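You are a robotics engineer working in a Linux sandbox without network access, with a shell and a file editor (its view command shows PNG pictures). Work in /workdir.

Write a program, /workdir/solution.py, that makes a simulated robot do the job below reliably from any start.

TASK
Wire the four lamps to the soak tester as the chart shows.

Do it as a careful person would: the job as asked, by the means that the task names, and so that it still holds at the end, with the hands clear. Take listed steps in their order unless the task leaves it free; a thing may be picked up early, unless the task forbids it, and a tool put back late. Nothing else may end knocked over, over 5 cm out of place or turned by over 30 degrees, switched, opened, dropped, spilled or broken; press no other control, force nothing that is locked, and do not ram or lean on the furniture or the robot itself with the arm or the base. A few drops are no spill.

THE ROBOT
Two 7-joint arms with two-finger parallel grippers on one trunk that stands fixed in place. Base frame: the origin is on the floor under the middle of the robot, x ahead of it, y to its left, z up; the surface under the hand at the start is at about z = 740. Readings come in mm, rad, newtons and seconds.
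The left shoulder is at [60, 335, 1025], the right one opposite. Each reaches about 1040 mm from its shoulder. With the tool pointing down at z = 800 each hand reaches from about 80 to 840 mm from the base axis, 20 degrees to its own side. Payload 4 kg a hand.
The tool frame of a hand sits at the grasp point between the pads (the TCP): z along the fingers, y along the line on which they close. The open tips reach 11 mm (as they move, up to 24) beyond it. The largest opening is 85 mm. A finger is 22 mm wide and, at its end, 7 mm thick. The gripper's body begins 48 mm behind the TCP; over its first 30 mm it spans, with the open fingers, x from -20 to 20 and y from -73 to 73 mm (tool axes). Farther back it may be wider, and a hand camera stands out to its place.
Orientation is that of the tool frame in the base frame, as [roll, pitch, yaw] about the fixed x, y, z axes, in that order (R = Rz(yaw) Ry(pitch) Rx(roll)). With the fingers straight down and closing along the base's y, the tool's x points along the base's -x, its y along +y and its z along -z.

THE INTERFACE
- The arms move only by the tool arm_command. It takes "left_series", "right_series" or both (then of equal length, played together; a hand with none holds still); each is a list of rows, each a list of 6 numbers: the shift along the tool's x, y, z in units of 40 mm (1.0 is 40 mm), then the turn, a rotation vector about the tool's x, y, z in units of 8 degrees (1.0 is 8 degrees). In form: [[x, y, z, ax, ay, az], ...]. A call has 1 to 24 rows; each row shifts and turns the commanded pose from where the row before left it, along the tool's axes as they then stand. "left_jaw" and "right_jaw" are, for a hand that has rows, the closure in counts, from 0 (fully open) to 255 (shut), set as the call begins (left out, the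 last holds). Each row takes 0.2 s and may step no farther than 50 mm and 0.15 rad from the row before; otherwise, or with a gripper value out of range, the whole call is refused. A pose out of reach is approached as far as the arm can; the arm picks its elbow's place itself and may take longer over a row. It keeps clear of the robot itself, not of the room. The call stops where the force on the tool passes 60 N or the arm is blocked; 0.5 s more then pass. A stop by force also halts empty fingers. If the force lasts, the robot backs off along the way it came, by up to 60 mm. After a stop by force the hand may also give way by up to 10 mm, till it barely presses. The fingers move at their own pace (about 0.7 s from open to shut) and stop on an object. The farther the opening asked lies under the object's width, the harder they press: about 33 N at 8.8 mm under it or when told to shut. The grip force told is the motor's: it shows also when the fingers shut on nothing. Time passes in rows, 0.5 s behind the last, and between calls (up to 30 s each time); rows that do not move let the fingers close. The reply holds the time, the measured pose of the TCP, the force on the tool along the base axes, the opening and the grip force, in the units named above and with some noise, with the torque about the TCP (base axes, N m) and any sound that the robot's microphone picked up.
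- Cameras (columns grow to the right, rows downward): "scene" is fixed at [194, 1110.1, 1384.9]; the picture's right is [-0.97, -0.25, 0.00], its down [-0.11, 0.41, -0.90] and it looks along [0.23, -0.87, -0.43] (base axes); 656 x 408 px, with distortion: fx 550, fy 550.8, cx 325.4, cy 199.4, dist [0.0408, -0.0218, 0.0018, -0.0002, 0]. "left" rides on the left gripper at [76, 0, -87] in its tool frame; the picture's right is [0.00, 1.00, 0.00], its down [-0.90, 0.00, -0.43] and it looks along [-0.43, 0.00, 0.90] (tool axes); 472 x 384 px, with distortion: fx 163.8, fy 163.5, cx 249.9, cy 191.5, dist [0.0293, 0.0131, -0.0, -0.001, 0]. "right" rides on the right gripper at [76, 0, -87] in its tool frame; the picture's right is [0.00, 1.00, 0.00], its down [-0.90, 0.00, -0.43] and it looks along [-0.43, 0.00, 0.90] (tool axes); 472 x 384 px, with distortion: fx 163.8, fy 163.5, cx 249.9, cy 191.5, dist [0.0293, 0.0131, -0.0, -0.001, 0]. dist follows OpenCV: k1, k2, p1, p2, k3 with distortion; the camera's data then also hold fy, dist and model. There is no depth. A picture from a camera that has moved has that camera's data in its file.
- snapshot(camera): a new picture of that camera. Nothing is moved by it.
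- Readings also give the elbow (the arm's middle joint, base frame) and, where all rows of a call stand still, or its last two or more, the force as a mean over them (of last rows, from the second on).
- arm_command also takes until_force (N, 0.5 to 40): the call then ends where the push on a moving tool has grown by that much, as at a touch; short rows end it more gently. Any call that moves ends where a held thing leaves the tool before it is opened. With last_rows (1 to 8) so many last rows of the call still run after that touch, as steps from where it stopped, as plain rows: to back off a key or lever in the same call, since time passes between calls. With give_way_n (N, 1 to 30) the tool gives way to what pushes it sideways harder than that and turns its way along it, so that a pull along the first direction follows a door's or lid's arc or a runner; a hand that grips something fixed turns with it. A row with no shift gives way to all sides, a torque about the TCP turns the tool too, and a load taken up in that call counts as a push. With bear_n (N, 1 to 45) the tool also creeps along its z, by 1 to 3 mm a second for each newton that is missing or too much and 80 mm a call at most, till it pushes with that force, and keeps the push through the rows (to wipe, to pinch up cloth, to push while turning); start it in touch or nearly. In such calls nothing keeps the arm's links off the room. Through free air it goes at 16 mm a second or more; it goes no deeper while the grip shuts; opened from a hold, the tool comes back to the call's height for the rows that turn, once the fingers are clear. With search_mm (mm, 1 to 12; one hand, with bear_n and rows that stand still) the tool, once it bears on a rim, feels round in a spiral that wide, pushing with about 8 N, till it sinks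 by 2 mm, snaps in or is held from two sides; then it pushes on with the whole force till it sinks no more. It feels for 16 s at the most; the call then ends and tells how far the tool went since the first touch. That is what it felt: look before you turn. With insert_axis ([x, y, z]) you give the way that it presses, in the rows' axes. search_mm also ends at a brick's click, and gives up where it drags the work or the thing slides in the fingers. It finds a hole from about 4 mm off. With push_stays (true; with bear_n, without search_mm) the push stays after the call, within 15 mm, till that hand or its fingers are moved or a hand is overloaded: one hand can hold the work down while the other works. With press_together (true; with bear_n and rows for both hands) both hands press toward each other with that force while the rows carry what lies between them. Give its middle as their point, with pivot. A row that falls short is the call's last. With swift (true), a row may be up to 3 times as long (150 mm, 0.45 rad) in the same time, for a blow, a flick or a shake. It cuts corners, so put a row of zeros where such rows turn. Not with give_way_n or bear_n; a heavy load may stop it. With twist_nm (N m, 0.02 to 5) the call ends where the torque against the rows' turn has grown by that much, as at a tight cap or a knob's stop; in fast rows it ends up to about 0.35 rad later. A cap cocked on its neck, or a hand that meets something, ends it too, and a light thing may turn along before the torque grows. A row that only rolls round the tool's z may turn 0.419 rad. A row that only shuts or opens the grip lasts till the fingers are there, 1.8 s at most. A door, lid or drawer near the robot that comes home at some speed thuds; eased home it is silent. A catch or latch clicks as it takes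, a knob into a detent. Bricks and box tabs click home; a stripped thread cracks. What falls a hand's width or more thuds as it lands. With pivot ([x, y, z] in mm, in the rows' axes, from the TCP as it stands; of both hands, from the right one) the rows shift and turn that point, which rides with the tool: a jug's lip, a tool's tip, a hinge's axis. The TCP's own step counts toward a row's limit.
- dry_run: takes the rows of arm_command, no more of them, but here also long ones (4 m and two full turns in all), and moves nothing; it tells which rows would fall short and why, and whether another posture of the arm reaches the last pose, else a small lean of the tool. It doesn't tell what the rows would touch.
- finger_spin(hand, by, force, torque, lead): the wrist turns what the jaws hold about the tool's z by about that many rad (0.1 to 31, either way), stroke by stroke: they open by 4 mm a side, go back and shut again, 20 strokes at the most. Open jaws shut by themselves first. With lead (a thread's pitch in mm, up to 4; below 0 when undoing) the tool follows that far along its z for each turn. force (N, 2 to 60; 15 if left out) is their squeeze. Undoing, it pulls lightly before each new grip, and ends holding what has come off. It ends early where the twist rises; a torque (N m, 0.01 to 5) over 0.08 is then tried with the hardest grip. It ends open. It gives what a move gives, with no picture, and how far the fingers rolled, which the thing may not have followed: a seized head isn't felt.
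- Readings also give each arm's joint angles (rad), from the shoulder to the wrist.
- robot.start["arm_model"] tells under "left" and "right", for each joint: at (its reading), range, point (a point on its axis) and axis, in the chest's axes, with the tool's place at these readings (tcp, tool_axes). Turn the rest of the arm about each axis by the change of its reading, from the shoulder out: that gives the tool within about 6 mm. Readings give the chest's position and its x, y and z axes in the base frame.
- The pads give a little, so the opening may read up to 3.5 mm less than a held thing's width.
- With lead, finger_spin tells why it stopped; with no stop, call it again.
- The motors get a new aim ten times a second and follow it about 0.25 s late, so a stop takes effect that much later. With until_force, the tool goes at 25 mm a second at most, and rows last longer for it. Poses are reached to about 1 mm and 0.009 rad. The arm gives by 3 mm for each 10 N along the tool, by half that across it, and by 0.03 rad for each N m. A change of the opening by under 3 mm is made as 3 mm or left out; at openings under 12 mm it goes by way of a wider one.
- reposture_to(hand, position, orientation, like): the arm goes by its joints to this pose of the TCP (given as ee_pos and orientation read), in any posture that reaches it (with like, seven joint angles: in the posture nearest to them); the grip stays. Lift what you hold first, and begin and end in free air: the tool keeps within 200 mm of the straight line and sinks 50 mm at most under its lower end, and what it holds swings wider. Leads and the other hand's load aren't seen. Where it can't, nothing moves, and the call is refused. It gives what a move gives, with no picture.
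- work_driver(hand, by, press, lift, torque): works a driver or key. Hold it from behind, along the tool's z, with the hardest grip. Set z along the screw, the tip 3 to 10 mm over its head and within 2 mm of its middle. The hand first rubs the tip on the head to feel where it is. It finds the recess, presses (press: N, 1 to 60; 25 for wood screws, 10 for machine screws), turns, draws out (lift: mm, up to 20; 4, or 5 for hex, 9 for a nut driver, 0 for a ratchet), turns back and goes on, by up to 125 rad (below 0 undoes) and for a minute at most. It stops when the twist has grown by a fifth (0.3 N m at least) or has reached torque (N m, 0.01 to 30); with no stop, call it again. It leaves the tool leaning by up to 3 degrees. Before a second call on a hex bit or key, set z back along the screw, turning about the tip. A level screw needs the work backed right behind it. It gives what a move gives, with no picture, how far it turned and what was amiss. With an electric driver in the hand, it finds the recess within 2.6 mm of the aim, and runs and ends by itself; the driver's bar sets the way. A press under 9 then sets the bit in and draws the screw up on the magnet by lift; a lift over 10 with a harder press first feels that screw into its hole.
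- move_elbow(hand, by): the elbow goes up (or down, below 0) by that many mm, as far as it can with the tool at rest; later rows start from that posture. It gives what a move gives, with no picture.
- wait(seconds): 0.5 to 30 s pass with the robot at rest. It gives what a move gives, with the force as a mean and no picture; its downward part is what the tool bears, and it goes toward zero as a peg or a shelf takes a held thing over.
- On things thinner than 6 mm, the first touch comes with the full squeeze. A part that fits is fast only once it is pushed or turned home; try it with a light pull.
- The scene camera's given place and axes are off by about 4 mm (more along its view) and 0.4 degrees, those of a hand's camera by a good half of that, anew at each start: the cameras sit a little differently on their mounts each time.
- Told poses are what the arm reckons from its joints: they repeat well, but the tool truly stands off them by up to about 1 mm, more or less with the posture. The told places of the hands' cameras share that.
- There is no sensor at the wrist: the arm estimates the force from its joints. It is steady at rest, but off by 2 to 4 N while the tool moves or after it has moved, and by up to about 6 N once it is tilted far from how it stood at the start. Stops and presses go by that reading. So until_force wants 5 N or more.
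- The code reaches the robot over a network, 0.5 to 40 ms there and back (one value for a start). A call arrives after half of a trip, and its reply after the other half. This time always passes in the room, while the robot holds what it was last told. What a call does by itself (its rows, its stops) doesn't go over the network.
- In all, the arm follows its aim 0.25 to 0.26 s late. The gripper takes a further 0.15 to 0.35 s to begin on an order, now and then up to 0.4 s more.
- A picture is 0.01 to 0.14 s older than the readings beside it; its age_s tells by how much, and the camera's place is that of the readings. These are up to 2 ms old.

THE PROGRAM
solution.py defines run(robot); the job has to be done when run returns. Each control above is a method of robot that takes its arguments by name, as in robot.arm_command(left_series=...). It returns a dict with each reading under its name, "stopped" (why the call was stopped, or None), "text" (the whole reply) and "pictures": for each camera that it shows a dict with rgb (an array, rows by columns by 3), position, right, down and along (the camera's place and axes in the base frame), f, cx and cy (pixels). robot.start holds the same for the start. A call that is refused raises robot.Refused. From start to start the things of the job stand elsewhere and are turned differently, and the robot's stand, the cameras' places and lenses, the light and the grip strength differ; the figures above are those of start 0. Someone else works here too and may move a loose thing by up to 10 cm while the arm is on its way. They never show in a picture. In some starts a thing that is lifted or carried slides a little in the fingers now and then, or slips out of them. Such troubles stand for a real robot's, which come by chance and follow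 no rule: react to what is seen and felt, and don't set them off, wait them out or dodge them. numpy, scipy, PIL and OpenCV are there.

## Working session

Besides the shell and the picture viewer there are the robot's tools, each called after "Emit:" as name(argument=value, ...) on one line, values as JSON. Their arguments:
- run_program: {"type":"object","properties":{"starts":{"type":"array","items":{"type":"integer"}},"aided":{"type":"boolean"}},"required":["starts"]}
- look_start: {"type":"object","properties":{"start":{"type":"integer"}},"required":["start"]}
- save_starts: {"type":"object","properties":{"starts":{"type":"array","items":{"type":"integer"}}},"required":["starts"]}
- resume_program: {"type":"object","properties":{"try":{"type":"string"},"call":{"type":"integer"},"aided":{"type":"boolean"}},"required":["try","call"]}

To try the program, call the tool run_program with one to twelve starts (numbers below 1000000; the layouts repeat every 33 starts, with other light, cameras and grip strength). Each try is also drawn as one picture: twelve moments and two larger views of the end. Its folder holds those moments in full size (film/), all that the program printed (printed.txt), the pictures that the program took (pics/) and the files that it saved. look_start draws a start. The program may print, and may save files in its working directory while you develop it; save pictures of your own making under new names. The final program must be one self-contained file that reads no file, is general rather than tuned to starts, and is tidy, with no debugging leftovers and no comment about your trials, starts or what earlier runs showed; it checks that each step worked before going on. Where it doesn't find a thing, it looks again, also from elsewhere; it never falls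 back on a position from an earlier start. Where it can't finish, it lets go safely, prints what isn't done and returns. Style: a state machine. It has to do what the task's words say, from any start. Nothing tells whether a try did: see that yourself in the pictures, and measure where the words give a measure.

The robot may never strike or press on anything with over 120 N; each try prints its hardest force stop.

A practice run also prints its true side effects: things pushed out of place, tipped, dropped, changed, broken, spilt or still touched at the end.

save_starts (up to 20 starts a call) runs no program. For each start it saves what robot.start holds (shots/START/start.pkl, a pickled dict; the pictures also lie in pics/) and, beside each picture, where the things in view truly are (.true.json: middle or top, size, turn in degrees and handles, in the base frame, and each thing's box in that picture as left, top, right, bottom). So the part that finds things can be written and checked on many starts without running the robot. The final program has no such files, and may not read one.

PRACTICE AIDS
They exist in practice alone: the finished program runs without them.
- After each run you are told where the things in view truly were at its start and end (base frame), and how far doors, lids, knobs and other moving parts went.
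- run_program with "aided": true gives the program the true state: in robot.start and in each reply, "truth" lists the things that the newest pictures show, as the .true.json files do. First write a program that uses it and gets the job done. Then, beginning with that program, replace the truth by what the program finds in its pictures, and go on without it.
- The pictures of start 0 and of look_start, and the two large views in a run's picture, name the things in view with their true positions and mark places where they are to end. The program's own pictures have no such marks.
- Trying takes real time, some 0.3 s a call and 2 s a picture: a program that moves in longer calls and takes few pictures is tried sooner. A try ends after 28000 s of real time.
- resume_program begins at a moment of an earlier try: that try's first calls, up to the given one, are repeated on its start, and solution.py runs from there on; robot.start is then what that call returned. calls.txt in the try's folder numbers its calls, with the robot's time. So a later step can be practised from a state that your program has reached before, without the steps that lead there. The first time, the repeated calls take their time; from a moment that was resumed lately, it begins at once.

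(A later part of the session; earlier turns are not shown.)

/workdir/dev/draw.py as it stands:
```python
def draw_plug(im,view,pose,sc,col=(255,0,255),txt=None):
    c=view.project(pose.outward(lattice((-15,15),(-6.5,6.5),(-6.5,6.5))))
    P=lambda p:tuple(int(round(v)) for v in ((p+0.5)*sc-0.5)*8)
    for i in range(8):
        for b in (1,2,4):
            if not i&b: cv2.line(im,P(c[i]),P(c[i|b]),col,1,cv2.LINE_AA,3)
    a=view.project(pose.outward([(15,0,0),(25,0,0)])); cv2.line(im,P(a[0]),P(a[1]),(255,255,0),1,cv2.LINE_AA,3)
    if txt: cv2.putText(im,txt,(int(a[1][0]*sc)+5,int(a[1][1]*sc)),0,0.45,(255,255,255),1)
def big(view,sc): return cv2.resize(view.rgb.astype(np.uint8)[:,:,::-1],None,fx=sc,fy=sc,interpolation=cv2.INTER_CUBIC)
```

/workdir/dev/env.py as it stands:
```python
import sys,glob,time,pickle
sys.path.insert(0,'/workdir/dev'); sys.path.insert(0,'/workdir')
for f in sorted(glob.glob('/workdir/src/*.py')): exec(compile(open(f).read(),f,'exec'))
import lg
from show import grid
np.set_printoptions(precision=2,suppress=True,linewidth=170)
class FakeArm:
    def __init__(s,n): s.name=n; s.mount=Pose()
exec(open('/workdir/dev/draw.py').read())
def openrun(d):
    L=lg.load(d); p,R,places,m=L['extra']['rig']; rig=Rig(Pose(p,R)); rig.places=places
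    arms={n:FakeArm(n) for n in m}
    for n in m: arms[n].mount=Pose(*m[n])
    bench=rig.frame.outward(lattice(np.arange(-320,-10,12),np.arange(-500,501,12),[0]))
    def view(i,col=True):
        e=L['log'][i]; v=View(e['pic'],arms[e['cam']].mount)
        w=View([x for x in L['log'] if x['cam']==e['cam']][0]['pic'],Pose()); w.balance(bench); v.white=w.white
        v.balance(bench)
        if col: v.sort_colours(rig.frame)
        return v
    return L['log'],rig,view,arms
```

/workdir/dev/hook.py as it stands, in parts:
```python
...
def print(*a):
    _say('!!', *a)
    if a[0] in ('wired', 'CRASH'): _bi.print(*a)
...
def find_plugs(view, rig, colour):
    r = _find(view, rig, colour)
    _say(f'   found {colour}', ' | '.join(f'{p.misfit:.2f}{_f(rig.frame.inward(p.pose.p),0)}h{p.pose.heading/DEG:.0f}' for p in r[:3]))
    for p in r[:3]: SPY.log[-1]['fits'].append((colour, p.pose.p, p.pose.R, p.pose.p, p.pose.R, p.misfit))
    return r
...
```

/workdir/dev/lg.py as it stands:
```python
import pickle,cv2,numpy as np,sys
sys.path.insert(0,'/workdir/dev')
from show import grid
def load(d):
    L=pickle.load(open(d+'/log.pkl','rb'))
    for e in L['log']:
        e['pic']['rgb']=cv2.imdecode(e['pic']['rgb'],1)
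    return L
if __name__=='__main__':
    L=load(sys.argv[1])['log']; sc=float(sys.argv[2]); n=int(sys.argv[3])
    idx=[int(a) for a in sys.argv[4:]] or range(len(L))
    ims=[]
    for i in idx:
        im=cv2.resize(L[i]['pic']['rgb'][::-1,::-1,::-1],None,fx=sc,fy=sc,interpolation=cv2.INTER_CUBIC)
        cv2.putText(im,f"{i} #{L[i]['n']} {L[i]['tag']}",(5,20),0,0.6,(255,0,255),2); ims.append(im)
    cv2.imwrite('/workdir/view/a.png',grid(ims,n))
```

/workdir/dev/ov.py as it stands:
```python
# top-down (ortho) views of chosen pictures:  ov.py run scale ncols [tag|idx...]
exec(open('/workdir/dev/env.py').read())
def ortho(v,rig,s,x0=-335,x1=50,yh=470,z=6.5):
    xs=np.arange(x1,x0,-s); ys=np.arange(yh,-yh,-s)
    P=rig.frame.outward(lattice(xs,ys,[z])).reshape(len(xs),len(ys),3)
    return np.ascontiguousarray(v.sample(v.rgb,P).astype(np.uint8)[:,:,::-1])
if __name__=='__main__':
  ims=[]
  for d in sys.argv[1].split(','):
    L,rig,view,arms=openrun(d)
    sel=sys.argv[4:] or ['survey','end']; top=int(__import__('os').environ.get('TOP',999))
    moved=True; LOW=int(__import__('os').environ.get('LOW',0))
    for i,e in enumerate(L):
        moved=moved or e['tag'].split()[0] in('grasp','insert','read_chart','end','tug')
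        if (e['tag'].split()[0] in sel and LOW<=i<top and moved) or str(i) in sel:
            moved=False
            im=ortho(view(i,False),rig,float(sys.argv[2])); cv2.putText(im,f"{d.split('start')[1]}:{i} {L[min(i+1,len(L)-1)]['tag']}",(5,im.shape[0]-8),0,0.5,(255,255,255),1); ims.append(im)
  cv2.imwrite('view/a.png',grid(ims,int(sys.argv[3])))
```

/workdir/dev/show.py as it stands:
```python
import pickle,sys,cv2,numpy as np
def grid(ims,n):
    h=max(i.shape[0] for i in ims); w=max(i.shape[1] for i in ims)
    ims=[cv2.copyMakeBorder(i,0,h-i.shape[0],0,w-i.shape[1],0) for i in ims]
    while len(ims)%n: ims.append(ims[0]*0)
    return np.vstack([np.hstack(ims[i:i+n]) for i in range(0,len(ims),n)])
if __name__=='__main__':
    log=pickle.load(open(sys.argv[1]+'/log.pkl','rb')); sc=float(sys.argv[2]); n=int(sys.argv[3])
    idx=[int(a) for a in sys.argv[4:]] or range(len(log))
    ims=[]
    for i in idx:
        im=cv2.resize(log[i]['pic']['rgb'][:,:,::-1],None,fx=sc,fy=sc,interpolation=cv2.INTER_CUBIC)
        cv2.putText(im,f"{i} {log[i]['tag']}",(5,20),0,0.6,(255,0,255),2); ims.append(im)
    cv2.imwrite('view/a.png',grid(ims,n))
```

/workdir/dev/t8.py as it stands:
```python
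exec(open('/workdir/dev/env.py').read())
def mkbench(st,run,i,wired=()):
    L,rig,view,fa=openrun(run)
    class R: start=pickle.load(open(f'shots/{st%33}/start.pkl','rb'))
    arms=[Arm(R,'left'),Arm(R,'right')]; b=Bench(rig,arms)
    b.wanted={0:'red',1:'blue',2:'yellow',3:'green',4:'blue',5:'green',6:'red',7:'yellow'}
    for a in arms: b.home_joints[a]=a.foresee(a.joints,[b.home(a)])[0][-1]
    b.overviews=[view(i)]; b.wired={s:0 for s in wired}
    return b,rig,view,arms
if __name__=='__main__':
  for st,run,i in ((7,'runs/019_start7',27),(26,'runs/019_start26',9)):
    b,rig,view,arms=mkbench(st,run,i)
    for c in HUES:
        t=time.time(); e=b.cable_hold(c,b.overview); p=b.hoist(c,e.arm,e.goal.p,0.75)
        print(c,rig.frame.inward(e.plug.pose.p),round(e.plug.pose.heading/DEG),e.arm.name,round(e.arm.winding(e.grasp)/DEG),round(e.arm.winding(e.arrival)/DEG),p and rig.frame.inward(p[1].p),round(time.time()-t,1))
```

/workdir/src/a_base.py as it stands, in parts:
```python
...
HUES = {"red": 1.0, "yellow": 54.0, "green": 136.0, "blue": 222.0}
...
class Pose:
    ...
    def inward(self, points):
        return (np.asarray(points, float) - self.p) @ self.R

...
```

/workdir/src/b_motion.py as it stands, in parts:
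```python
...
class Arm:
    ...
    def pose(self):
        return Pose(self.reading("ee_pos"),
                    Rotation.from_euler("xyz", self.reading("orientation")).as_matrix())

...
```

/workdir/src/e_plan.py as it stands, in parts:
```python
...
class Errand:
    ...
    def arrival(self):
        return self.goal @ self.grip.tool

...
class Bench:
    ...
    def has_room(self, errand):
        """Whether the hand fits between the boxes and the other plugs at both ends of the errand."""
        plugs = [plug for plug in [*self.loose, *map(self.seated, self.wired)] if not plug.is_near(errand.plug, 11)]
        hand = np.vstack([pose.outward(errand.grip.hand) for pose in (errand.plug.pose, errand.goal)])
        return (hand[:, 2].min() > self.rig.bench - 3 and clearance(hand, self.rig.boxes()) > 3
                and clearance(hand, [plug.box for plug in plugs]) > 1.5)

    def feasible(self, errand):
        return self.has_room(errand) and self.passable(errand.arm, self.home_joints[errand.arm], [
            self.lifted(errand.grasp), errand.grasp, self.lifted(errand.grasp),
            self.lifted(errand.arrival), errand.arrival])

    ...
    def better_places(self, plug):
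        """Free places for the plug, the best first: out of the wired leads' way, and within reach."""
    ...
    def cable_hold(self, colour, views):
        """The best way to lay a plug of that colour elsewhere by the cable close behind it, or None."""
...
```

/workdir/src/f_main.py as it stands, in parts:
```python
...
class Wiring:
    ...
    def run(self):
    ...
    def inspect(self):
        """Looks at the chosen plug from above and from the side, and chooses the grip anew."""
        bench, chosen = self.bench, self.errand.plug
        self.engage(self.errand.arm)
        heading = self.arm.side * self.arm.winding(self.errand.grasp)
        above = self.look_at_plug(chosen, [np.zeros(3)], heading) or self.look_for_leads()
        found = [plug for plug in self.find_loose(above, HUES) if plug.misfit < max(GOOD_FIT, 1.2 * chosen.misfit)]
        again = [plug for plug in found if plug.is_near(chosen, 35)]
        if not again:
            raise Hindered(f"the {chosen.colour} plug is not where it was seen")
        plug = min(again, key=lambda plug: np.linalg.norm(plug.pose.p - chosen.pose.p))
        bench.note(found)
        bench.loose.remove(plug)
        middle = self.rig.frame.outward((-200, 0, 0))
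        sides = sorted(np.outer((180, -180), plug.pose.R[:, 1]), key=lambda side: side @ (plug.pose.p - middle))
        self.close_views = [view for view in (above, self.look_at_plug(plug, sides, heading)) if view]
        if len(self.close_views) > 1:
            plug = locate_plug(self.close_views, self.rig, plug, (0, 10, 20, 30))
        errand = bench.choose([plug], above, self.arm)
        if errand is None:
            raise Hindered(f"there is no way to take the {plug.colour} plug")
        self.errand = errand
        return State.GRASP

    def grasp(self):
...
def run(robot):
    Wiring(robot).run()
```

Emit:
run_program(starts=[51,50,44,40,65,33,35,36,37,39,43,54], aided=true)

```text
start 51: the program ran to its end; ended at 758 s after 464 calls; force stops 0; side effects: none; picture: runs/027_start51/film.png
truly, at the start (base frame, mm): red lead middle [467.0, 289.0, 742.0]; red plug middle [392.0, 149.0, 746.0], turned 68.0 degrees; red plug middle [439.0, 133.0, 746.0], turned -175.0 degrees; blue lead middle [589.0, -171.0, 742.0]; blue plug middle [535.0, -22.0, 746.0], turned -95.0 degrees; blue plug middle [584.0, -13.0, 746.0], turned -131.0 degrees; yellow lead middle [549.0, 269.0, 744.0]; yellow plug middle [558.0, 116.0, 746.0], turned 9.0 degrees; yellow plug middle [608.0, 116.0, 746.0], turned 28.0 degrees; green lead middle [456.0, -282.0, 742.0]; green plug middle [436.0, -125.0, 746.0], turned -40.0 degrees; green plug middle [486.0, -126.0, 746.0], turned -17.0 degrees
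truly, at the end (base frame, mm): red lead middle [531.0, -34.0, 765.0]; red plug middle [662.0, 105.0, 782.0], turned 62.0 degrees; red plug middle [662.0, -175.0, 782.0], turned -136.0 degrees; blue lead middle [528.0, 206.0, 755.0]; blue plug middle [662.0, 360.0, 782.0], turned -107.0 degrees; blue plug middle [662.0, 55.0, 782.0], turned -1.0 degrees; yellow lead middle [530.0, -146.0, 763.0]; yellow plug middle [662.0, 5.0, 782.0], turned 72.0 degrees; yellow plug middle [662.0, -300.0, 782.0], turned 90.0 degrees; green lead middle [524.0, 92.0, 755.0]; green plug middle [662.0, 235.0, 782.0], turned 74.0 degrees; green plug middle [662.0, -45.0, 782.0], turned 79.0 degrees
wired 8 rounds 22 t 757.7

start 50: the program ran to its end; ended at 459 s after 306 calls; force stops 0; side effects: none; picture: runs/027_start50/film.png
truly, at the start (base frame, mm): red lead middle [310.0, 300.0, 739.0]; red plug middle [387.0, 162.0, 746.0], turned -140.0 degrees; red plug middle [426.0, 193.0, 746.0], turned -146.0 degrees; blue lead middle [545.0, -339.0, 742.0]; blue plug middle [472.0, -198.0, 746.0], turned -88.0 degrees; blue plug middle [519.0, -183.0, 746.0], turned -124.0 degrees; yellow lead middle [488.0, 192.0, 742.0]; yellow plug middle [467.0, 32.0, 746.0], turned 103.0 degrees; yellow plug middle [516.0, 42.0, 746.0], turned 95.0 degrees; green lead middle [426.0, -262.0, 742.0]; green plug middle [337.0, -131.0, 746.0], turned -13.0 degrees; green plug middle [382.0, -110.0, 746.0], turned 11.0 degrees
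truly, at the end (base frame, mm): red lead middle [494.0, -40.0, 761.0]; red plug middle [612.0, -225.0, 782.0], turned -171.0 degrees; red plug middle [612.0, 55.0, 782.0], turned -173.0 degrees; blue lead middle [512.0, 97.0, 764.0]; blue plug middle [612.0, 310.0, 782.0], turned 23.0 degrees; blue plug middle [612.0, 5.0, 782.0], turned -5.0 degrees; yellow lead middle [482.0, -179.0, 756.0]; yellow plug middle [611.0, -350.0, 781.0], turned -177.0 degrees; yellow plug middle [612.0, -45.0, 782.0], turned 168.0 degrees; green lead middle [473.0, 37.0, 756.0]; green plug middle [612.0, 185.0, 782.0], turned -34.0 degrees; green plug middle [612.0, -95.0, 782.0], turned 10.0 degrees
wired 8 rounds 16 t 458.5

start 44: the program ran to its end; ended at 594 s after 361 calls; force stops 0; side effects: none; picture: runs/027_start44/film.png
truly, at the start (base frame, mm): red lead middle [369.0, 236.0, 741.0]; red plug middle [445.0, 96.0, 746.0], turned -149.0 degrees; red plug middle [484.0, 126.0, 746.0], turned -147.0 degrees; blue lead middle [552.0, -284.0, 742.0]; blue plug middle [583.0, -128.0, 746.0], turned -127.0 degrees; blue plug middle [630.0, -146.0, 746.0], turned -162.0 degrees; yellow lead middle [545.0, 138.0, 742.0]; yellow plug middle [509.0, -16.0, 746.0], turned -158.0 degrees; yellow plug middle [559.0, -20.0, 746.0], turned -24.0 degrees; green lead middle [400.0, -412.0, 742.0]; green plug middle [423.0, -255.0, 746.0], turned -56.0 degrees; green plug middle [470.0, -269.0, 746.0], turned -32.0 degrees
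truly, at the end (base frame, mm): red lead middle [523.0, -133.0, 757.0]; red plug middle [662.0, -275.0, 782.0], turned -140.0 degrees; red plug middle [662.0, 5.0, 782.0], turned -170.0 degrees; blue lead middle [528.0, 108.0, 755.0]; blue plug middle [662.0, 260.0, 782.0], turned -49.0 degrees; blue plug middle [662.0, -45.0, 782.0], turned 59.0 degrees; yellow lead middle [528.0, -246.0, 757.0]; yellow plug middle [662.0, -400.0, 782.0], turned -122.0 degrees; yellow plug middle [662.0, -95.0, 782.0], turned -95.0 degrees; green lead middle [523.0, -8.0, 757.0]; green plug middle [662.0, 135.0, 782.0], turned 8.0 degrees; green plug middle [662.0, -145.0, 782.0], turned 90.0 degrees
wired 8 rounds 17 t 593.5

start 40: the program ran to its end; ended at 788 s after 417 calls; force stops 0; side effects: none; picture: runs/027_start40/film.png
truly, at the start (base frame, mm): red lead middle [430.0, 450.0, 742.0]; red plug middle [437.0, 291.0, 746.0], turned -103.0 degrees; red plug middle [486.0, 301.0, 746.0], turned -155.0 degrees; blue lead middle [512.0, -52.0, 743.0]; blue plug middle [589.0, 77.0, 746.0], turned -65.0 degrees; blue plug middle [637.0, 58.0, 746.0], turned -8.0 degrees; yellow lead middle [560.0, 244.0, 742.0]; yellow plug middle [471.0, 113.0, 746.0], turned -179.0 degrees; yellow plug middle [516.0, 92.0, 746.0], turned -45.0 degrees; green lead middle [499.0, -204.0, 743.0]; green plug middle [402.0, -78.0, 747.0], turned -56.0 degrees; green plug middle [449.0, -52.0, 746.0], turned -33.0 degrees
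truly, at the end (base frame, mm): red lead middle [556.0, 54.0, 775.0]; red plug middle [662.0, -125.0, 782.0], turned -104.0 degrees; red plug middle [662.0, 155.0, 782.0], turned 151.0 degrees; blue lead middle [592.0, 216.0, 786.0]; blue plug middle [662.0, 410.0, 782.0], turned -93.0 degrees; blue plug middle [662.0, 105.0, 782.0], turned -14.0 degrees; yellow lead middle [578.0, -45.0, 779.0]; yellow plug middle [662.0, 55.0, 782.0], turned 124.0 degrees; yellow plug middle [662.0, -250.0, 782.0], turned -96.0 degrees; green lead middle [561.0, -174.0, 742.0]; green plug middle [504.0, -29.0, 746.0], turned -58.0 degrees; green plug middle [520.0, -24.0, 746.0], turned -165.0 degrees
wired 6 rounds 24 t 788.1

start 65: the program ran to its end; ended at 546 s after 359 calls; force stops 0; side effects: none; picture: runs/027_start65/film.png
truly, at the start (base frame, mm): red lead middle [504.0, 293.0, 742.0]; red plug middle [498.0, 134.0, 746.0], turned -107.0 degrees; red plug middle [547.0, 140.0, 746.0], turned -160.0 degrees; blue lead middle [580.0, -418.0, 742.0]; blue plug middle [539.0, -265.0, 746.0], turned -100.0 degrees; blue plug middle [589.0, -260.0, 746.0], turned -136.0 degrees; yellow lead middle [448.0, 101.0, 742.0]; yellow plug middle [490.0, -52.0, 746.0], turned -130.0 degrees; yellow plug middle [535.0, -32.0, 746.0], turned 4.0 degrees; green lead middle [463.0, -316.0, 742.0]; green plug middle [490.0, -167.0, 746.0], turned 93.0 degrees; green plug middle [540.0, -173.0, 746.0], turned 62.0 degrees
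truly, at the end (base frame, mm): red lead middle [524.0, -134.0, 755.0]; red plug middle [662.0, -275.0, 782.0], turned -159.0 degrees; red plug middle [662.0, 5.0, 782.0], turned 133.0 degrees; blue lead middle [536.0, 82.0, 757.0]; blue plug middle [662.0, 260.0, 782.0], turned -67.0 degrees; blue plug middle [662.0, -45.0, 782.0], turned 43.0 degrees; yellow lead middle [543.0, -211.0, 758.0]; yellow plug middle [661.0, -400.0, 781.0], turned -179.0 degrees; yellow plug middle [662.0, -95.0, 782.0], turned -101.0 degrees; green lead middle [523.0, 5.0, 757.0]; green plug middle [662.0, 135.0, 781.0], turned -1.0 degrees; green plug middle [662.0, -145.0, 782.0], turned 61.0 degrees
wired 8 rounds 19 t 546.2

start 33: the program ran to its end; ended at 564 s after 367 calls; force stops 0; side effects: none; picture: runs/027_start33/film.png
truly, at the start (base frame, mm): red lead middle [285.0, 332.0, 742.0]; red plug middle [313.0, 176.0, 746.0], turned -148.0 degrees; red plug middle [360.0, 192.0, 746.0], turned -151.0 degrees; blue lead middle [493.0, -317.0, 742.0]; blue plug middle [409.0, -182.0, 746.0], turned -83.0 degrees; blue plug middle [455.0, -163.0, 746.0], turned -119.0 degrees; yellow lead middle [520.0, 122.0, 742.0]; yellow plug middle [473.0, -19.0, 746.0], turned 38.0 degrees; yellow plug middle [518.0, -41.0, 746.0], turned 64.0 degrees; green lead middle [355.0, -187.0, 742.0]; green plug middle [359.0, -35.0, 746.0], turned 96.0 degrees; green plug middle [409.0, -34.0, 746.0], turned 70.0 degrees
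truly, at the end (base frame, mm): red lead middle [423.0, -81.0, 755.0]; red plug middle [562.0, -225.0, 782.0], turned 174.0 degrees; red plug middle [562.0, 55.0, 782.0], turned -164.0 degrees; blue lead middle [453.0, 136.0, 764.0]; blue plug middle [562.0, 310.0, 782.0], turned -12.0 degrees; blue plug middle [562.0, 5.0, 782.0], turned 19.0 degrees; yellow lead middle [464.0, -218.0, 755.0]; yellow plug middle [562.0, -45.0, 782.0], turned -142.0 degrees; yellow plug middle [562.0, -350.0, 781.0], turned -176.0 degrees; green lead middle [432.0, 61.0, 756.0]; green plug middle [562.0, 185.0, 782.0], turned -2.0 degrees; green plug middle [562.0, -95.0, 782.0], turned 3.0 degrees
wired 8 rounds 17 t 563.6

start 35: the program ran to its end; ended at 646 s after 421 calls; force stops 0; side effects: none; picture: runs/027_start35/film.png
truly, at the start (base frame, mm): red lead middle [332.0, 169.0, 742.0]; red plug middle [320.0, 11.0, 746.0], turned -110.0 degrees; red plug middle [370.0, 15.0, 746.0], turned -162.0 degrees; blue lead middle [494.0, -220.0, 744.0]; blue plug middle [532.0, -67.0, 746.0], turned 104.0 degrees; blue plug middle [578.0, -85.0, 746.0], turned 146.0 degrees; yellow lead middle [461.0, 164.0, 742.0]; yellow plug middle [461.0, 6.0, 746.0], turned -145.0 degrees; yellow plug middle [510.0, 14.0, 746.0], turned -11.0 degrees; green lead middle [431.0, -287.0, 742.0]; green plug middle [433.0, -127.0, 746.0], turned 70.0 degrees; green plug middle [470.0, -137.0, 746.0], turned -62.0 degrees
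truly, at the end (base frame, mm): red lead middle [479.0, -104.0, 763.0]; red plug middle [612.0, -275.0, 782.0], turned 117.0 degrees; red plug middle [612.0, 5.0, 782.0], turned -95.0 degrees; blue lead middle [479.0, 116.0, 764.0]; blue plug middle [612.0, -45.0, 782.0], turned 50.0 degrees; blue plug middle [612.0, 260.0, 782.0], turned -96.0 degrees; yellow lead middle [478.0, -248.0, 758.0]; yellow plug middle [612.0, -400.0, 782.0], turned -151.0 degrees; yellow plug middle [612.0, -95.0, 782.0], turned -98.0 degrees; green lead middle [477.0, -26.0, 765.0]; green plug middle [612.0, 135.0, 782.0], turned -90.0 degrees; green plug middle [612.0, -145.0, 782.0], turned 81.0 degrees
wired 8 rounds 19 t 646.1

start 36: the program ran to its end; ended at 633 s after 386 calls; force stops 0; side effects: none; picture: runs/027_start36/film.png
truly, at the start (base frame, mm): red lead middle [425.0, 127.0, 742.0]; red plug middle [422.0, -19.0, 746.0], turned 51.0 degrees; red plug middle [471.0, -29.0, 746.0], turned 100.0 degrees; blue lead middle [465.0, -260.0, 743.0]; blue plug middle [432.0, -115.0, 746.0], turned 176.0 degrees; blue plug middle [480.0, -99.0, 746.0], turned 124.0 degrees; yellow lead middle [460.0, 294.0, 742.0]; yellow plug middle [452.0, 135.0, 746.0], turned -138.0 degrees; yellow plug middle [502.0, 141.0, 746.0], turned -14.0 degrees; green lead middle [411.0, -394.0, 742.0]; green plug middle [398.0, -236.0, 746.0], turned -42.0 degrees; green plug middle [447.0, -239.0, 746.0], turned -22.0 degrees
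truly, at the end (base frame, mm): red lead middle [432.0, -78.0, 767.0]; red plug middle [562.0, 55.0, 782.0], turned 170.0 degrees; red plug middle [562.0, -225.0, 782.0], turned 90.0 degrees; blue lead middle [474.0, 103.0, 767.0]; blue plug middle [562.0, 310.0, 782.0], turned -156.0 degrees; blue plug middle [562.0, 5.0, 782.0], turned -29.0 degrees; yellow lead middle [450.0, -149.0, 771.0]; yellow plug middle [562.0, -350.0, 782.0], turned 150.0 degrees; yellow plug middle [562.0, -45.0, 782.0], turned -143.0 degrees; green lead middle [458.0, 33.0, 760.0]; green plug middle [562.0, -95.0, 782.0], turned 31.0 degrees; green plug middle [562.0, 185.0, 782.0], turned 29.0 degrees
wired 8 rounds 19 t 632.9

start 37: the program ran to its end; ended at 1057 s after 620 calls; force stops 0; side effects: none; picture: runs/027_start37/film.png
truly, at the start (base frame, mm): red lead middle [487.0, 114.0, 742.0]; red plug middle [481.0, -45.0, 746.0], turned -108.0 degrees; red plug middle [530.0, -39.0, 746.0], turned -160.0 degrees; blue lead middle [665.0, -376.0, 742.0]; blue plug middle [612.0, -227.0, 746.0], turned -96.0 degrees; blue plug middle [661.0, -217.0, 746.0], turned -131.0 degrees; yellow lead middle [585.0, 139.0, 742.0]; yellow plug middle [618.0, -16.0, 746.0], turned -133.0 degrees; yellow plug middle [665.0, 2.0, 746.0], turned 1.0 degrees; green lead middle [539.0, -320.0, 742.0]; green plug middle [488.0, -170.0, 746.0], turned -29.0 degrees; green plug middle [538.0, -161.0, 746.0], turned -5.0 degrees
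truly, at the end (base frame, mm): red lead middle [576.0, -149.0, 756.0]; red plug middle [712.0, -275.0, 782.0], turned 178.0 degrees; red plug middle [712.0, 5.0, 782.0], turned -127.0 degrees; blue lead middle [597.0, 120.0, 756.0]; blue plug middle [712.0, -45.0, 782.0], turned 68.0 degrees; blue plug middle [712.0, 260.0, 782.0], turned -89.0 degrees; yellow lead middle [602.0, -237.0, 759.0]; yellow plug middle [712.0, -400.0, 782.0], turned 90.0 degrees; yellow plug middle [712.0, -95.0, 782.0], turned -31.0 degrees; green lead middle [571.0, -10.0, 758.0]; green plug middle [712.0, 135.0, 781.0], turned 10.0 degrees; green plug middle [712.0, -145.0, 782.0], turned -56.0 degrees
wired 8 rounds 29 t 1056.8

start 39: the program ran to its end; ended at 549 s after 358 calls; force stops 0; side effects: none; picture: runs/027_start39/film.png
truly, at the start (base frame, mm): red lead middle [425.0, 354.0, 742.0]; red plug middle [402.0, 197.0, 746.0], turned -85.0 degrees; red plug middle [452.0, 197.0, 746.0], turned -162.0 degrees; blue lead middle [494.0, -270.0, 742.0]; blue plug middle [480.0, -112.0, 746.0], turned -110.0 degrees; blue plug middle [530.0, -116.0, 746.0], turned -146.0 degrees; yellow lead middle [449.0, 249.0, 744.0]; yellow plug middle [483.0, 90.0, 746.0], turned 116.0 degrees; yellow plug middle [524.0, 119.0, 746.0], turned 80.0 degrees; green lead middle [348.0, -151.0, 742.0]; green plug middle [393.0, 1.0, 746.0], turned -64.0 degrees; green plug middle [438.0, -21.0, 746.0], turned -40.0 degrees
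truly, at the end (base frame, mm): red lead middle [423.0, -82.0, 754.0]; red plug middle [561.0, -225.0, 781.0], turned -162.0 degrees; red plug middle [562.0, 55.0, 782.0], turned 174.0 degrees; blue lead middle [488.0, 99.0, 769.0]; blue plug middle [562.0, 5.0, 781.0], turned -1.0 degrees; blue plug middle [562.0, 309.0, 782.0], turned 88.0 degrees; yellow lead middle [497.0, -119.0, 773.0]; yellow plug middle [562.0, -349.0, 782.0], turned 97.0 degrees; yellow plug middle [562.0, -45.0, 782.0], turned -148.0 degrees; green lead middle [471.0, 37.0, 766.0]; green plug middle [562.0, -95.0, 781.0], turned 26.0 degrees; green plug middle [562.0, 185.0, 782.0], turned -27.0 degrees
wired 8 rounds 17 t 548.5

start 43: the program ran to its end; ended at 777 s after 488 calls; force stops 0; side effects: none; picture: runs/027_start43/film.png
truly, at the start (base frame, mm): red lead middle [444.0, 230.0, 742.0]; red plug middle [463.0, 99.0, 746.0], turned 23.0 degrees; red plug middle [512.0, 88.0, 746.0], turned 153.0 degrees; blue lead middle [556.0, -232.0, 743.0]; blue plug middle [600.0, -77.0, 746.0], turned -20.0 degrees; blue plug middle [643.0, -104.0, 746.0], turned -33.0 degrees; yellow lead middle [496.0, 328.0, 742.0]; yellow plug middle [481.0, 170.0, 746.0], turned 70.0 degrees; yellow plug middle [531.0, 173.0, 746.0], turned 1.0 degrees; green lead middle [498.0, -294.0, 743.0]; green plug middle [437.0, -151.0, 746.0], turned 24.0 degrees; green plug middle [479.0, -135.0, 746.0], turned -85.0 degrees
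truly, at the end (base frame, mm): red lead middle [534.0, 14.0, 772.0]; red plug middle [662.0, -125.0, 781.0], turned -12.0 degrees; red plug middle [662.0, 155.0, 782.0], turned -139.0 degrees; blue lead middle [556.0, 245.0, 759.0]; blue plug middle [662.0, 105.0, 782.0], turned 22.0 degrees; blue plug middle [662.0, 410.0, 782.0], turned -15.0 degrees; yellow lead middle [546.0, -110.0, 775.0]; yellow plug middle [662.0, -250.0, 782.0], turned 9.0 degrees; yellow plug middle [662.0, 55.0, 782.0], turned -117.0 degrees; green lead middle [527.0, 149.0, 758.0]; green plug middle [662.0, 5.0, 782.0], turned 18.0 degrees; green plug middle [662.0, 285.0, 782.0], turned -168.0 degrees
wired 8 rounds 22 t 776.9

start 54: the program ran to its end; ended at 605 s after 361 calls; force stops 0; side effects: none; picture: runs/027_start54/film.png
truly, at the start (base frame, mm): red lead middle [486.0, 100.0, 742.0]; red plug middle [483.0, -59.0, 746.0], turned -106.0 degrees; red plug middle [532.0, -52.0, 746.0], turned -159.0 degrees; blue lead middle [666.0, -328.0, 742.0]; blue plug middle [655.0, -185.0, 746.0], turned 145.0 degrees; blue plug middle [703.0, -170.0, 746.0], turned 84.0 degrees; yellow lead middle [588.0, 181.0, 742.0]; yellow plug middle [616.0, 25.0, 746.0], turned -135.0 degrees; yellow plug middle [663.0, 42.0, 746.0], turned -1.0 degrees; green lead middle [385.0, -339.0, 730.0]; green plug middle [457.0, -200.0, 746.0], turned -73.0 degrees; green plug middle [497.0, -230.0, 746.0], turned -50.0 degrees
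truly, at the end (base frame, mm): red lead middle [573.0, -134.0, 758.0]; red plug middle [712.0, -275.0, 782.0], turned 85.0 degrees; red plug middle [712.0, 5.0, 782.0], turned -93.0 degrees; blue lead middle [600.0, 60.0, 759.0]; blue plug middle [712.0, 260.0, 782.0], turned 55.0 degrees; blue plug middle [712.0, -45.0, 782.0], turned 87.0 degrees; yellow lead middle [581.0, -230.0, 758.0]; yellow plug middle [712.0, -400.0, 782.0], turned -11.0 degrees; yellow plug middle [712.0, -95.0, 782.0], turned 103.0 degrees; green lead middle [576.0, 3.0, 755.0]; green plug middle [712.0, 135.0, 782.0], turned 141.0 degrees; green plug middle [712.0, -145.0, 782.0], turned 53.0 degrees
wired 8 rounds 19 t 604.9
```

```bash
cd /workdir && cat > dev/s2.py <<'EOF'
# terse summary: plain successes are shortened
import sys,re,subprocess
out=subprocess.run(['python','dev/sm.py']+sys.argv[1:],capture_output=True,text=True).stdout
for l in out.split('\n'):
    if l.startswith('=='): print('\n'+l[8:]+':',end=' '); continue
    m=re.fullmatch(r'(\w>\w) (\w+) \S+ #\S+( :snap)?( !! wired.*)?',l)
    if m: print(m[1]+(m[4] or ''),end=' '); continue
    m=re.fullmatch(r'DRAW_OUT (\w)\w+ p\d+ DRA:pop :snap',l)
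    if m: print('^'+m[1],end=' '); continue
    if l: print('{'+l.replace('is not where it was seen','moved').replace('there is no way to take','noway').replace(' :snap',' ok')+'}',end=' ')
print()
EOF
python dev/s2.py runs/027_start* 
```

```text
027_start33: y>2 b>1 g>3 ^y r>0 g>5 y>7 b>4 r>6 !! wired 8 rounds 17 t 563.6 
027_start35: b>1 y>2 g>3 {DRAW_OUT blue p37 DRA:pop T[2.9 -0.1 -0.1]90 ok} ^g r>0 {DRAW_OUT blue p61 DRA:pop T[3.0 0.3 -0.6]91 ok} b>4 g>5 y>7 r>6 !! wired 8 rounds 19 t 646.1 
027_start36: y>2 b>1 r>0 ^r {g>3 L3 (-179,-215,86) #139/p38 !! CARRY: out of reach} g>3 y>N g>5 r>6 b>4 y>7 !! wired 8 rounds 19 t 632.9 
027_start37: y>2 b>1 r>0 ^y {TEASE_OUT green p45 !! TEASE_OUT: noway the green lead} {TEASE_OUT green p49 !! TEASE_OUT: noway the green lead} {TEASE_OUT green p53 !! TEASE_OUT: noway the green lead} ^r g>3 {b>4 L2 (-27,-153,-28) #234/p73 !! GRASP: the fingers shut to 0 mm} ^b {DRAW_OUT yellow p84 DRA:pop T[0.1 -0.4 -0.7]100 T[-0.1 -0.6 -1.1]101 T[-0.2 0.0 -0.3]101 !! INSERT: did not go into port C} y>2 {y>7 R0 (-121,-137,-58) #344/p100 T[3.6 0.1 0.7]90 T[3.5 0.4 0.8]90 ok} r>6 {b>4 L3 (-248,451,98) #407/p117 ok !! INSPECT: moved+} {DRAW_OUT green p131 DRA:pop T[0.1 -1.4 -0.4]97 T[-0.8 -1.2 0.3]97 T[-0.4 -1.4 -0.5]96 !! INSERT: did not go into port D} g>3 g>5 !! wired 8 rounds 29 t 1056.8 
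027_start39: y>2 b>1 r>0 g>3 {DRAW_OUT blue p46 DRA:pop T[1.0 -0.6 -0.5]96 ok} g>5 b>4 y>7 r>6 !! wired 8 rounds 17 t 548.5 
027_start40: b>1 y>N y>2 {r>0 L9 (-191,221,-79) #108/p34 ok !! INSPECT: noway} {TEASE_OUT green p45 !! TEASE_OUT: noway the green lead} {TEASE_OUT green p48 !! TEASE_OUT: noway the green lead} {TEASE_OUT green p51 !! TEASE_OUT: noway the green lead !! INSPECT: noway} ^b {y>7 R9 (-181,50,78) #218/p68 ok !! INSPECT: moved+} r>N r>N r>6 b>N b>4 {TEASE_OUT green p114 !! TEASE_OUT: noway the green lead} {TEASE_OUT green p117 !! TEASE_OUT: noway the green lead} {TEASE_OUT green p120 !! TEASE_OUT: noway the green lead} {TEASE_OUT green p123 !! TEASE_OUT: noway the green lead} {TEASE_OUT green p126 !! TEASE_OUT: noway the green lead !! Not done: the green lead is not home in port D. !! Not done: the green lead is not home in lamp 2. !! wired 6 rounds 24 t 788.1} 
027_start43: b>1 y>2 r>N r>0 g>3 ^g ^b ^r ^y g>5 y>7 r>6 b>N b>4 !! wired 8 rounds 22 t 776.9 
027_start44: b>1 y>2 ^b r>0 g>3 y>7 b>4 g>5 r>6 !! wired 8 rounds 17 t 593.5 
027_start50: y>2 b>1 r>0 g>3 {y>7 R3 (-165,48,-56) #129/p36 T[0.7 0.6 -0.5]95 ok} r>6 b>4 g>5 !! wired 8 rounds 16 t 458.5 
027_start51: b>1 y>2 g>3 {r>N L7 (-237,102,-109)->(-165,90,-93) #120/p36 !! GRASP: the fingers shut to 0 mm} {TEASE_OUT red p41} {r>0 L12 (-161,83,-82) #165/p48 ok !! INSPECT: noway+} {DRAW_OUT yellow p63 DRA:pop T[2.4 -0.0 -1.6]97 T[2.4 0.3 -1.6]97 T[3.0 0.0 -1.4]99 !! INSERT: did not go into port C} y>2 b>4 r>6 y>7 g>5 !! wired 8 rounds 22 t 757.7 
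027_start54: b>N {b>N R7 (-24,-99,101)->(-165,120,108) #50/p16 !! INSPECT: noway} y>2 r>0 b>1 g>3 y>7 r>6 g>5 b>4 !! wired 8 rounds 19 t 604.9 
027_start65: b>1 y>2 g>3 r>0 {r>6 R3 (-157,181,-49) #136/p42 ok !! INSPECT: noway+} ^g g>5 b>4 y>7 !! wired 8 rounds 19 t 546.2 
```

```bash
cd /workdir && cat > /tmp/t.py <<'EOF'
__name__='x'
exec(open('/workdir/dev/t8.py').read()); exec(open('/workdir/dev/ov.py').read())
ims=[]
for st,run,i,c,w in ((40,'runs/027_start40',42,'green',(0,1,2)),(40,'runs/027_start40',111,'green',(0,1,2,4,6,7)),(37,'runs/027_start37',41,'green',(0,1,2))):
    b,rig,view,arms=mkbench(st,run,i,w); b.overviews=[view(i+k) for k in range(3)]
    b.loose=[p for k in HUES for p in find_plugs(b.overviews[0],rig,k)[:1] if p.misfit<.17]
    im=ortho(b.overviews[0],rig,1.6)
    px=lambda p:tuple(int(v) for v in ((470-rig.frame.inward(p)[1])/1.6,(50-rig.frame.inward(p)[0])/1.6))
    fp=b.first_possible
    def spy(es):
        es=list(es)
        for e in es[::4][:8]:
            cv2.arrowedLine(im,px(e.grasp.p),px(e.plug.pose.p),(255,255,255))
        print([(int(b.has_room(e)),int(b.feasible(e))) for e in es[:16]], len(b.better_places(es[0].plug)))
        return fp(es)
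    b.first_possible=spy
    t=time.time(); e=b.cable_hold(c,b.overviews); print(st,e and e.arm.name, time.time()-t)
    if e: cv2.arrowedLine(im,px(e.arrival.p),px(e.goal.p),(255,0,255)); cv2.arrowedLine(im,px(e.grasp.p),px(e.plug.pose.p),(0,0,0))
    ims.append(im)
cv2.imwrite('view/a.png',grid(ims,2))
EOF
python /tmp/t.py
```

```text
[(1, 1), (1, 1), (1, 1), (1, 1), (1, 1), (1, 1), (1, 1), (1, 1), (1, 1), (1, 1), (1, 1), (1, 1), (1, 1), (1, 1), (1, 1), (1, 1)] 10
40 left 2.0891363620758057
[(1, 1), (1, 1), (1, 1), (1, 1), (1, 1), (1, 1), (1, 1), (1, 1), (1, 1), (1, 1), (1, 1), (1, 1), (1, 1), (1, 1), (1, 1), (1, 1)] 10
40 left 1.8212890625
[(1, 0), (1, 1), (1, 0), (1, 1), (1, 0), (1, 1), (1, 0), (1, 1), (1, 0), (1, 1), (1, 0), (1, 1), (1, 0), (1, 1), (1, 0), (1, 1)] 0
37 None 10.234074115753174
```

View /workdir/view/a.png

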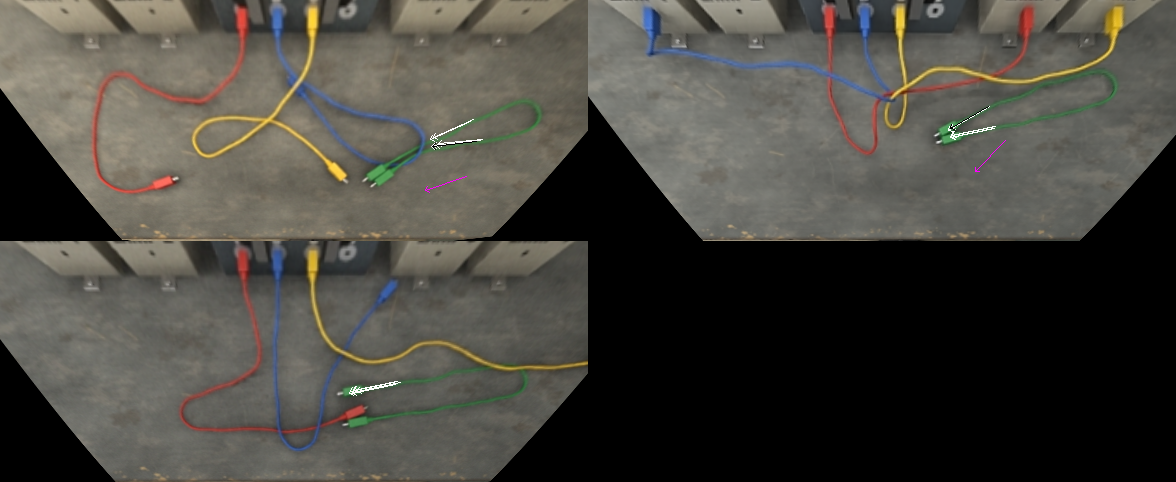

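```bash
cd /workdir && grep -B12 -A8 "^TEASE_OUT green p117" runs/027_start40/log.txt | cut -c1-150; grep -c reposture runs/027_start40/log.txt; python - <<'EOF'
exec(open('/workdir/dev/env.py').read())
L=lg.load('runs/027_start40')['log']
for i in (0,4,8,9,42,111,114): print(i,L[i]['tag'],L[i]['cam'],[np.array(L[i]['rep'][k+'_joint angles']) for k in('left','right')])
EOF
```

```text
RECOVER
SURVEY
  #381 t709 l 5  p[-185.0 70.1 269.6] F[1 2 0] g22.9 
  #382 t710 l 3  p[-185.4 -0.7 269.5] F[-0 2 2] g22.9 
  #383 pic 114 left
   found green 0.31[-160 -108 6]h-25
  #384 t713 l 9  p[-184.2 280.1 269.5] F[1 1 2] g22.9 
  #385 pic 115 left
   found green 0.31[-165 -107 6]h86
  #386 t716 l 9  p[-110.0 -0.6 270.2] F[1 1 1] g22.9 
  #387 pic 116 left
   found green 0.30[-163 -108 6]h142
TEASE_OUT green p117
   found green 0.31[-160 -108 6]h-25
   found green 0.31[-165 -107 6]h86
   found green 0.30[-163 -108 6]h142
!! TEASE_OUT: there is no way to take the green lead
RECOVER
SURVEY
  #388 t727 l 5  p[-185.2 70.3 269.5] F[2 2 2] g22.9 
  #389 t728 l 3  p[-184.7 -1.0 270.1] F[1 1 1] g22.9 
2
0 measure_rig left [array([ 2.96, -0.85,  2.02,  1.89,  1.62,  0.99,  1.43]), array([-0.52,  0.17, -0.32,  1.84,  0.06,  1.14,  2.44])]
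4 measure_rig right [array([ 1.62, -0.81,  1.56,  1.65,  0.81,  1.52,  2.15]), array([ 0.66,  0.77, -0.32,  1.46,  1.03,  0.78,  1.6 ])]
8 read_chart right [array([ 1.62, -0.81,  1.56,  1.65,  0.81,  1.52,  2.15]), array([ 0.61,  0.72, -0.3 ,  1.17,  1.19,  0.86,  1.74])]
9 survey right [array([ 1.62, -0.81,  1.56,  1.65,  0.81,  1.52,  2.15]), array([ 0.54,  0.7 , -0.61,  1.09,  0.54,  1.37,  2.04])]
42 survey right [array([ 1.66, -1.  ,  1.35,  1.64,  0.97,  1.71,  2.  ]), array([ 0.63,  0.67, -0.41,  1.09,  0.4 ,  1.34,  2.13])]
111 survey left [array([ 2.93, -0.77,  1.69,  1.54,  0.93,  1.46,  1.88]), array([-0.47,  0.17, -0.22,  1.83,  0.04,  1.14,  2.51])]
114 survey left [array([ 2.93, -0.78,  1.68,  1.55,  0.94,  1.46,  1.86]), array([-0.47,  0.17, -0.22,  1.83,  0.04,  1.14,  2.51])]
```

Emit:
save_starts(starts=[40,100,101,102,103,104,105,106,107,108,109,110,111,112,113,114,115,116,117,118])

```text
shots/40: start.pkl, pics/000_scene.true.json, pics/000_right.true.json, pics/000_left.true.json
shots/100: start.pkl, pics/000_scene.true.json, pics/000_right.true.json, pics/000_left.true.json
shots/101: start.pkl, pics/000_scene.true.json, pics/000_right.true.json, pics/000_left.true.json
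shots/102: start.pkl, pics/000_scene.true.json, pics/000_right.true.json, pics/000_left.true.json
shots/103: start.pkl, pics/000_scene.true.json, pics/000_right.true.json, pics/000_left.true.json
shots/104: start.pkl, pics/000_scene.true.json, pics/000_right.true.json, pics/000_left.true.json
shots/105: start.pkl, pics/000_scene.true.json, pics/000_right.true.json, pics/000_left.true.json
shots/106: start.pkl, pics/000_scene.true.json, pics/000_right.true.json, pics/000_left.true.json
shots/107: start.pkl, pics/000_scene.true.json, pics/000_right.true.json, pics/000_left.true.json
shots/108: start.pkl, pics/000_scene.true.json, pics/000_right.true.json, pics/000_left.true.json
shots/109: start.pkl, pics/000_scene.true.json, pics/000_right.true.json, pics/000_left.true.json
shots/110: start.pkl, pics/000_scene.true.json, pics/000_right.true.json, pics/000_left.true.json
shots/111: start.pkl, pics/000_scene.true.json, pics/000_right.true.json, pics/000_left.true.json
shots/112: start.pkl, pics/000_scene.true.json, pics/000_right.true.json, pics/000_left.true.json
shots/113: start.pkl, pics/000_scene.true.json, pics/000_right.true.json, pics/000_left.true.json
shots/114: start.pkl, pics/000_scene.true.json, pics/000_right.true.json, pics/000_left.true.json
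shots/115: start.pkl, pics/000_scene.true.json, pics/000_right.true.json, pics/000_left.true.json
shots/116: start.pkl, pics/000_scene.true.json, pics/000_right.true.json, pics/000_left.true.json
shots/117: start.pkl, pics/000_scene.true.json, pics/000_right.true.json, pics/000_left.true.json
shots/118: start.pkl, pics/000_scene.true.json, pics/000_right.true.json, pics/000_left.true.json
```

Emit:
save_starts(starts=[119,120,121,122,123,124,125,126,127,128,129,130,131,132,133,134,135,136,137,138])

```text
shots/119: start.pkl, pics/000_scene.true.json, pics/000_right.true.json, pics/000_left.true.json
shots/120: start.pkl, pics/000_scene.true.json, pics/000_right.true.json, pics/000_left.true.json
shots/121: start.pkl, pics/000_scene.true.json, pics/000_right.true.json, pics/000_left.true.json
shots/122: start.pkl, pics/000_scene.true.json, pics/000_right.true.json, pics/000_left.true.json
shots/123: start.pkl, pics/000_scene.true.json, pics/000_right.true.json, pics/000_left.true.json
shots/124: start.pkl, pics/000_scene.true.json, pics/000_right.true.json, pics/000_left.true.json
shots/125: start.pkl, pics/000_scene.true.json, pics/000_right.true.json, pics/000_left.true.json
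shots/126: start.pkl, pics/000_scene.true.json, pics/000_right.true.json, pics/000_left.true.json
shots/127: start.pkl, pics/000_scene.true.json, pics/000_right.true.json, pics/000_left.true.json
shots/128: start.pkl, pics/000_scene.true.json, pics/000_right.true.json, pics/000_left.true.json
shots/129: start.pkl, pics/000_scene.true.json, pics/000_right.true.json, pics/000_left.true.json
shots/130: start.pkl, pics/000_scene.true.json, pics/000_right.true.json, pics/000_left.true.json
shots/131: start.pkl, pics/000_scene.true.json, pics/000_right.true.json, pics/000_left.true.json
shots/132: start.pkl, pics/000_scene.true.json, pics/000_right.true.json, pics/000_left.true.json
shots/133: start.pkl, pics/000_scene.true.json, pics/000_right.true.json, pics/000_left.true.json
shots/134: start.pkl, pics/000_scene.true.json, pics/000_right.true.json, pics/000_left.true.json
shots/135: start.pkl, pics/000_scene.true.json, pics/000_right.true.json, pics/000_left.true.json
shots/136: start.pkl, pics/000_scene.true.json, pics/000_right.true.json, pics/000_left.true.json
shots/137: start.pkl, pics/000_scene.true.json, pics/000_right.true.json, pics/000_left.true.json
shots/138: start.pkl, pics/000_scene.true.json, pics/000_right.true.json, pics/000_left.true.json
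```

```bash
cd /workdir && python - <<'EOF'
exec(open('/workdir/dev/env.py').read())
import os
S={int(s):pickle.load(open(f'shots/{s}/start.pkl','rb')) for s in os.listdir('shots')}
for k in('left','right'):
    J=np.array([S[s][k+'_joint angles'] for s in sorted(S)]); med=np.median(J,0); print(k,'median',med,'min',J.min(0),'max',J.max(0))
    P=np.array([S[s][k+'_ee_pos'] for s in sorted(S)]); print(P.min(0),P.max(0))
    for s,j in zip(sorted(S),J):
        if np.abs(j-med).max()>0.6: print('  ',s,j,S[s][k+'_ee_pos'],S[s][k+'_orientation'],S[s][k+'_elbow'])
for d in sorted(glob.glob('runs/02[167]*')):
    L=lg.load(d)['log']; j=np.array([L[0]['rep']['left_joint angles'],L[4]['rep']['right_joint angles']])
    if (j[:,1]<0).any() or (np.abs(j[:,[0,2,4]])>1.7).any(): print(d,j)
EOF
```

```text
left median [ 0.03  0.33 -0.5   1.41  0.15  1.49  2.51] min [-0.87 -0.74 -1.49  0.93 -0.3   1.33 -2.85] max [2.22 0.72 1.38 1.65 0.72 1.66 2.94]
[ 361.5   60.9 1033.3] [ 540.5  373.2 1140.2]
   15 [-0.87  0.5  -1.4   1.59  0.5   1.47  2.58] [442.3, 315.8, 1059.0] [-3.141, 0.0, -3.142] [180.2, 487.0, 1396.1]
   25 [ 2.22 -0.53  1.34  1.63  0.52  1.64  2.27] [389.3, 244.0, 1105.6] [3.142, -0.002, 3.14] [194.0, 489.0, 1391.1]
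   26 [-0.62  0.54 -1.28  1.45  0.51  1.52  2.5 ] [473.3, 268.0, 1069.1] [3.142, 0.0, -3.14] [224.9, 460.0, 1389.9]
   28 [ 2.11 -0.4   1.38  1.57  0.4   1.64  2.43] [384.7, 252.3, 1130.4] [-3.142, 0.0, -3.142] [151.0, 460.9, 1413.9]
   40 [ 2.17 -0.74  1.35  1.65  0.72  1.66  2.33] [437.3, 323.1, 1062.4] [-3.141, 0.002, 3.142] [226.0, 553.9, 1340.0]
   106 [ 0.3   0.36  0.57  1.49 -0.2   1.35 -2.85] [503.6, 373.2, 1035.7] [-3.142, 0.0, 3.14] [209.2, 291.0, 1417.1]
   109 [-0.77  0.72 -1.43  1.44  0.71  1.58  2.54] [504.0, 344.7, 1041.8] [3.14, 0.002, 3.14] [248.0, 528.1, 1345.0]
   115 [ 0.63  0.22 -0.08  1.34  0.02  1.58  2.43] [370.0, 70.5, 1128.9] [3.14, 0.0, -3.14] [137.0, 280.1, 1435.9]
   116 [-0.47  0.34 -1.15  1.52  0.31  1.48  2.46] [415.0, 197.1, 1088.5] [3.142, 0.0, 3.141] [175.0, 399.0, 1423.9]
   122 [-0.51  0.35 -1.23  1.45  0.33  1.57  2.44] [414.1, 199.1, 1115.0] [-3.142, 0.0, 3.142] [178.0, 407.2, 1421.8]
   124 [ 0.53  0.37  0.93  1.3  -0.3   1.61 -2.78] [497.5, 362.5, 1115.1] [3.142, 0.002, 3.14] [201.2, 257.1, 1415.1]
   125 [-0.86  0.57 -1.49  1.57  0.57  1.52  2.5 ] [445.1, 312.5, 1060.9] [3.141, 0.002, -3.14] [197.1, 505.9, 1381.9]
right median [-0.28  0.35 -0.92  1.44  0.26  1.52  2.49] min [-0.87 -0.5  -1.59  1.25 -0.42  1.34 -2.74] max [2.14 0.61 1.29 1.59 0.6  1.68 2.61]
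[ 367.8 -350.2 1031.3] [ 510.1  -72.  1140.2]
   24 [-0.85  0.37 -1.53  1.57  0.37  1.56  2.46] [389.0, -245.6, 1108.9] [3.14, 0.0, 3.141] [147.9, -447.9, 1419.0]
   26 [ 0.67  0.2  -0.01  1.33  0.    1.61  2.46] [367.8, -78.7, 1140.2] [-3.141, 0.0, 3.142] [129.2, -282.0, 1437.0]
   28 [ 0.38  0.41 -0.31  1.28  0.12  1.47  2.46] [454.4, -72.0, 1072.8] [3.142, 0.0, 3.14] [215.0, -274.0, 1412.1]
   110 [ 0.74  0.44  1.25  1.42 -0.42  1.57 -2.67] [486.9, -350.2, 1091.8] [3.141, 0.002, -3.141] [203.0, -212.1, 1403.0]
   126 [ 2.14 -0.5   1.29  1.59  0.49  1.68  2.31] [382.0, -256.8, 1125.2] [-3.141, 0.002, 3.14] [175.0, -490.9, 1396.1]
   128 [ 0.81  0.36  1.25  1.4  -0.34  1.62 -2.74] [463.3, -342.4, 1121.6] [-3.142, 0.0, -3.141] [171.0, -226.0, 1416.8]
   129 [-0.78  0.45 -1.59  1.53  0.45  1.61  2.35] [394.8, -236.3, 1112.5] [3.141, 0.002, -3.141] [178.0, -464.1, 1405.9]
runs/021_start25 [[ 3.06 -0.79  2.16  1.87  1.55  0.9   1.41]
 [ 0.63  0.78 -0.36  1.46  1.06  0.81  1.57]]
runs/026_start48 [[ 2.99 -0.89  1.99  1.87  1.63  1.05  1.41]
 [ 0.82  0.74 -0.03  1.46  0.77  0.66  1.75]]
runs/026_start62 [[ 0.75  0.81 -0.23  1.36  0.92  0.78  1.68]
 [ 2.9  -0.83  2.02  1.96  1.64  0.97  1.4 ]]
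runs/027_start40 [[ 2.96 -0.85  2.02  1.89  1.62  0.99  1.43]
 [ 0.66  0.77 -0.32  1.46  1.03  0.78  1.6 ]]
```

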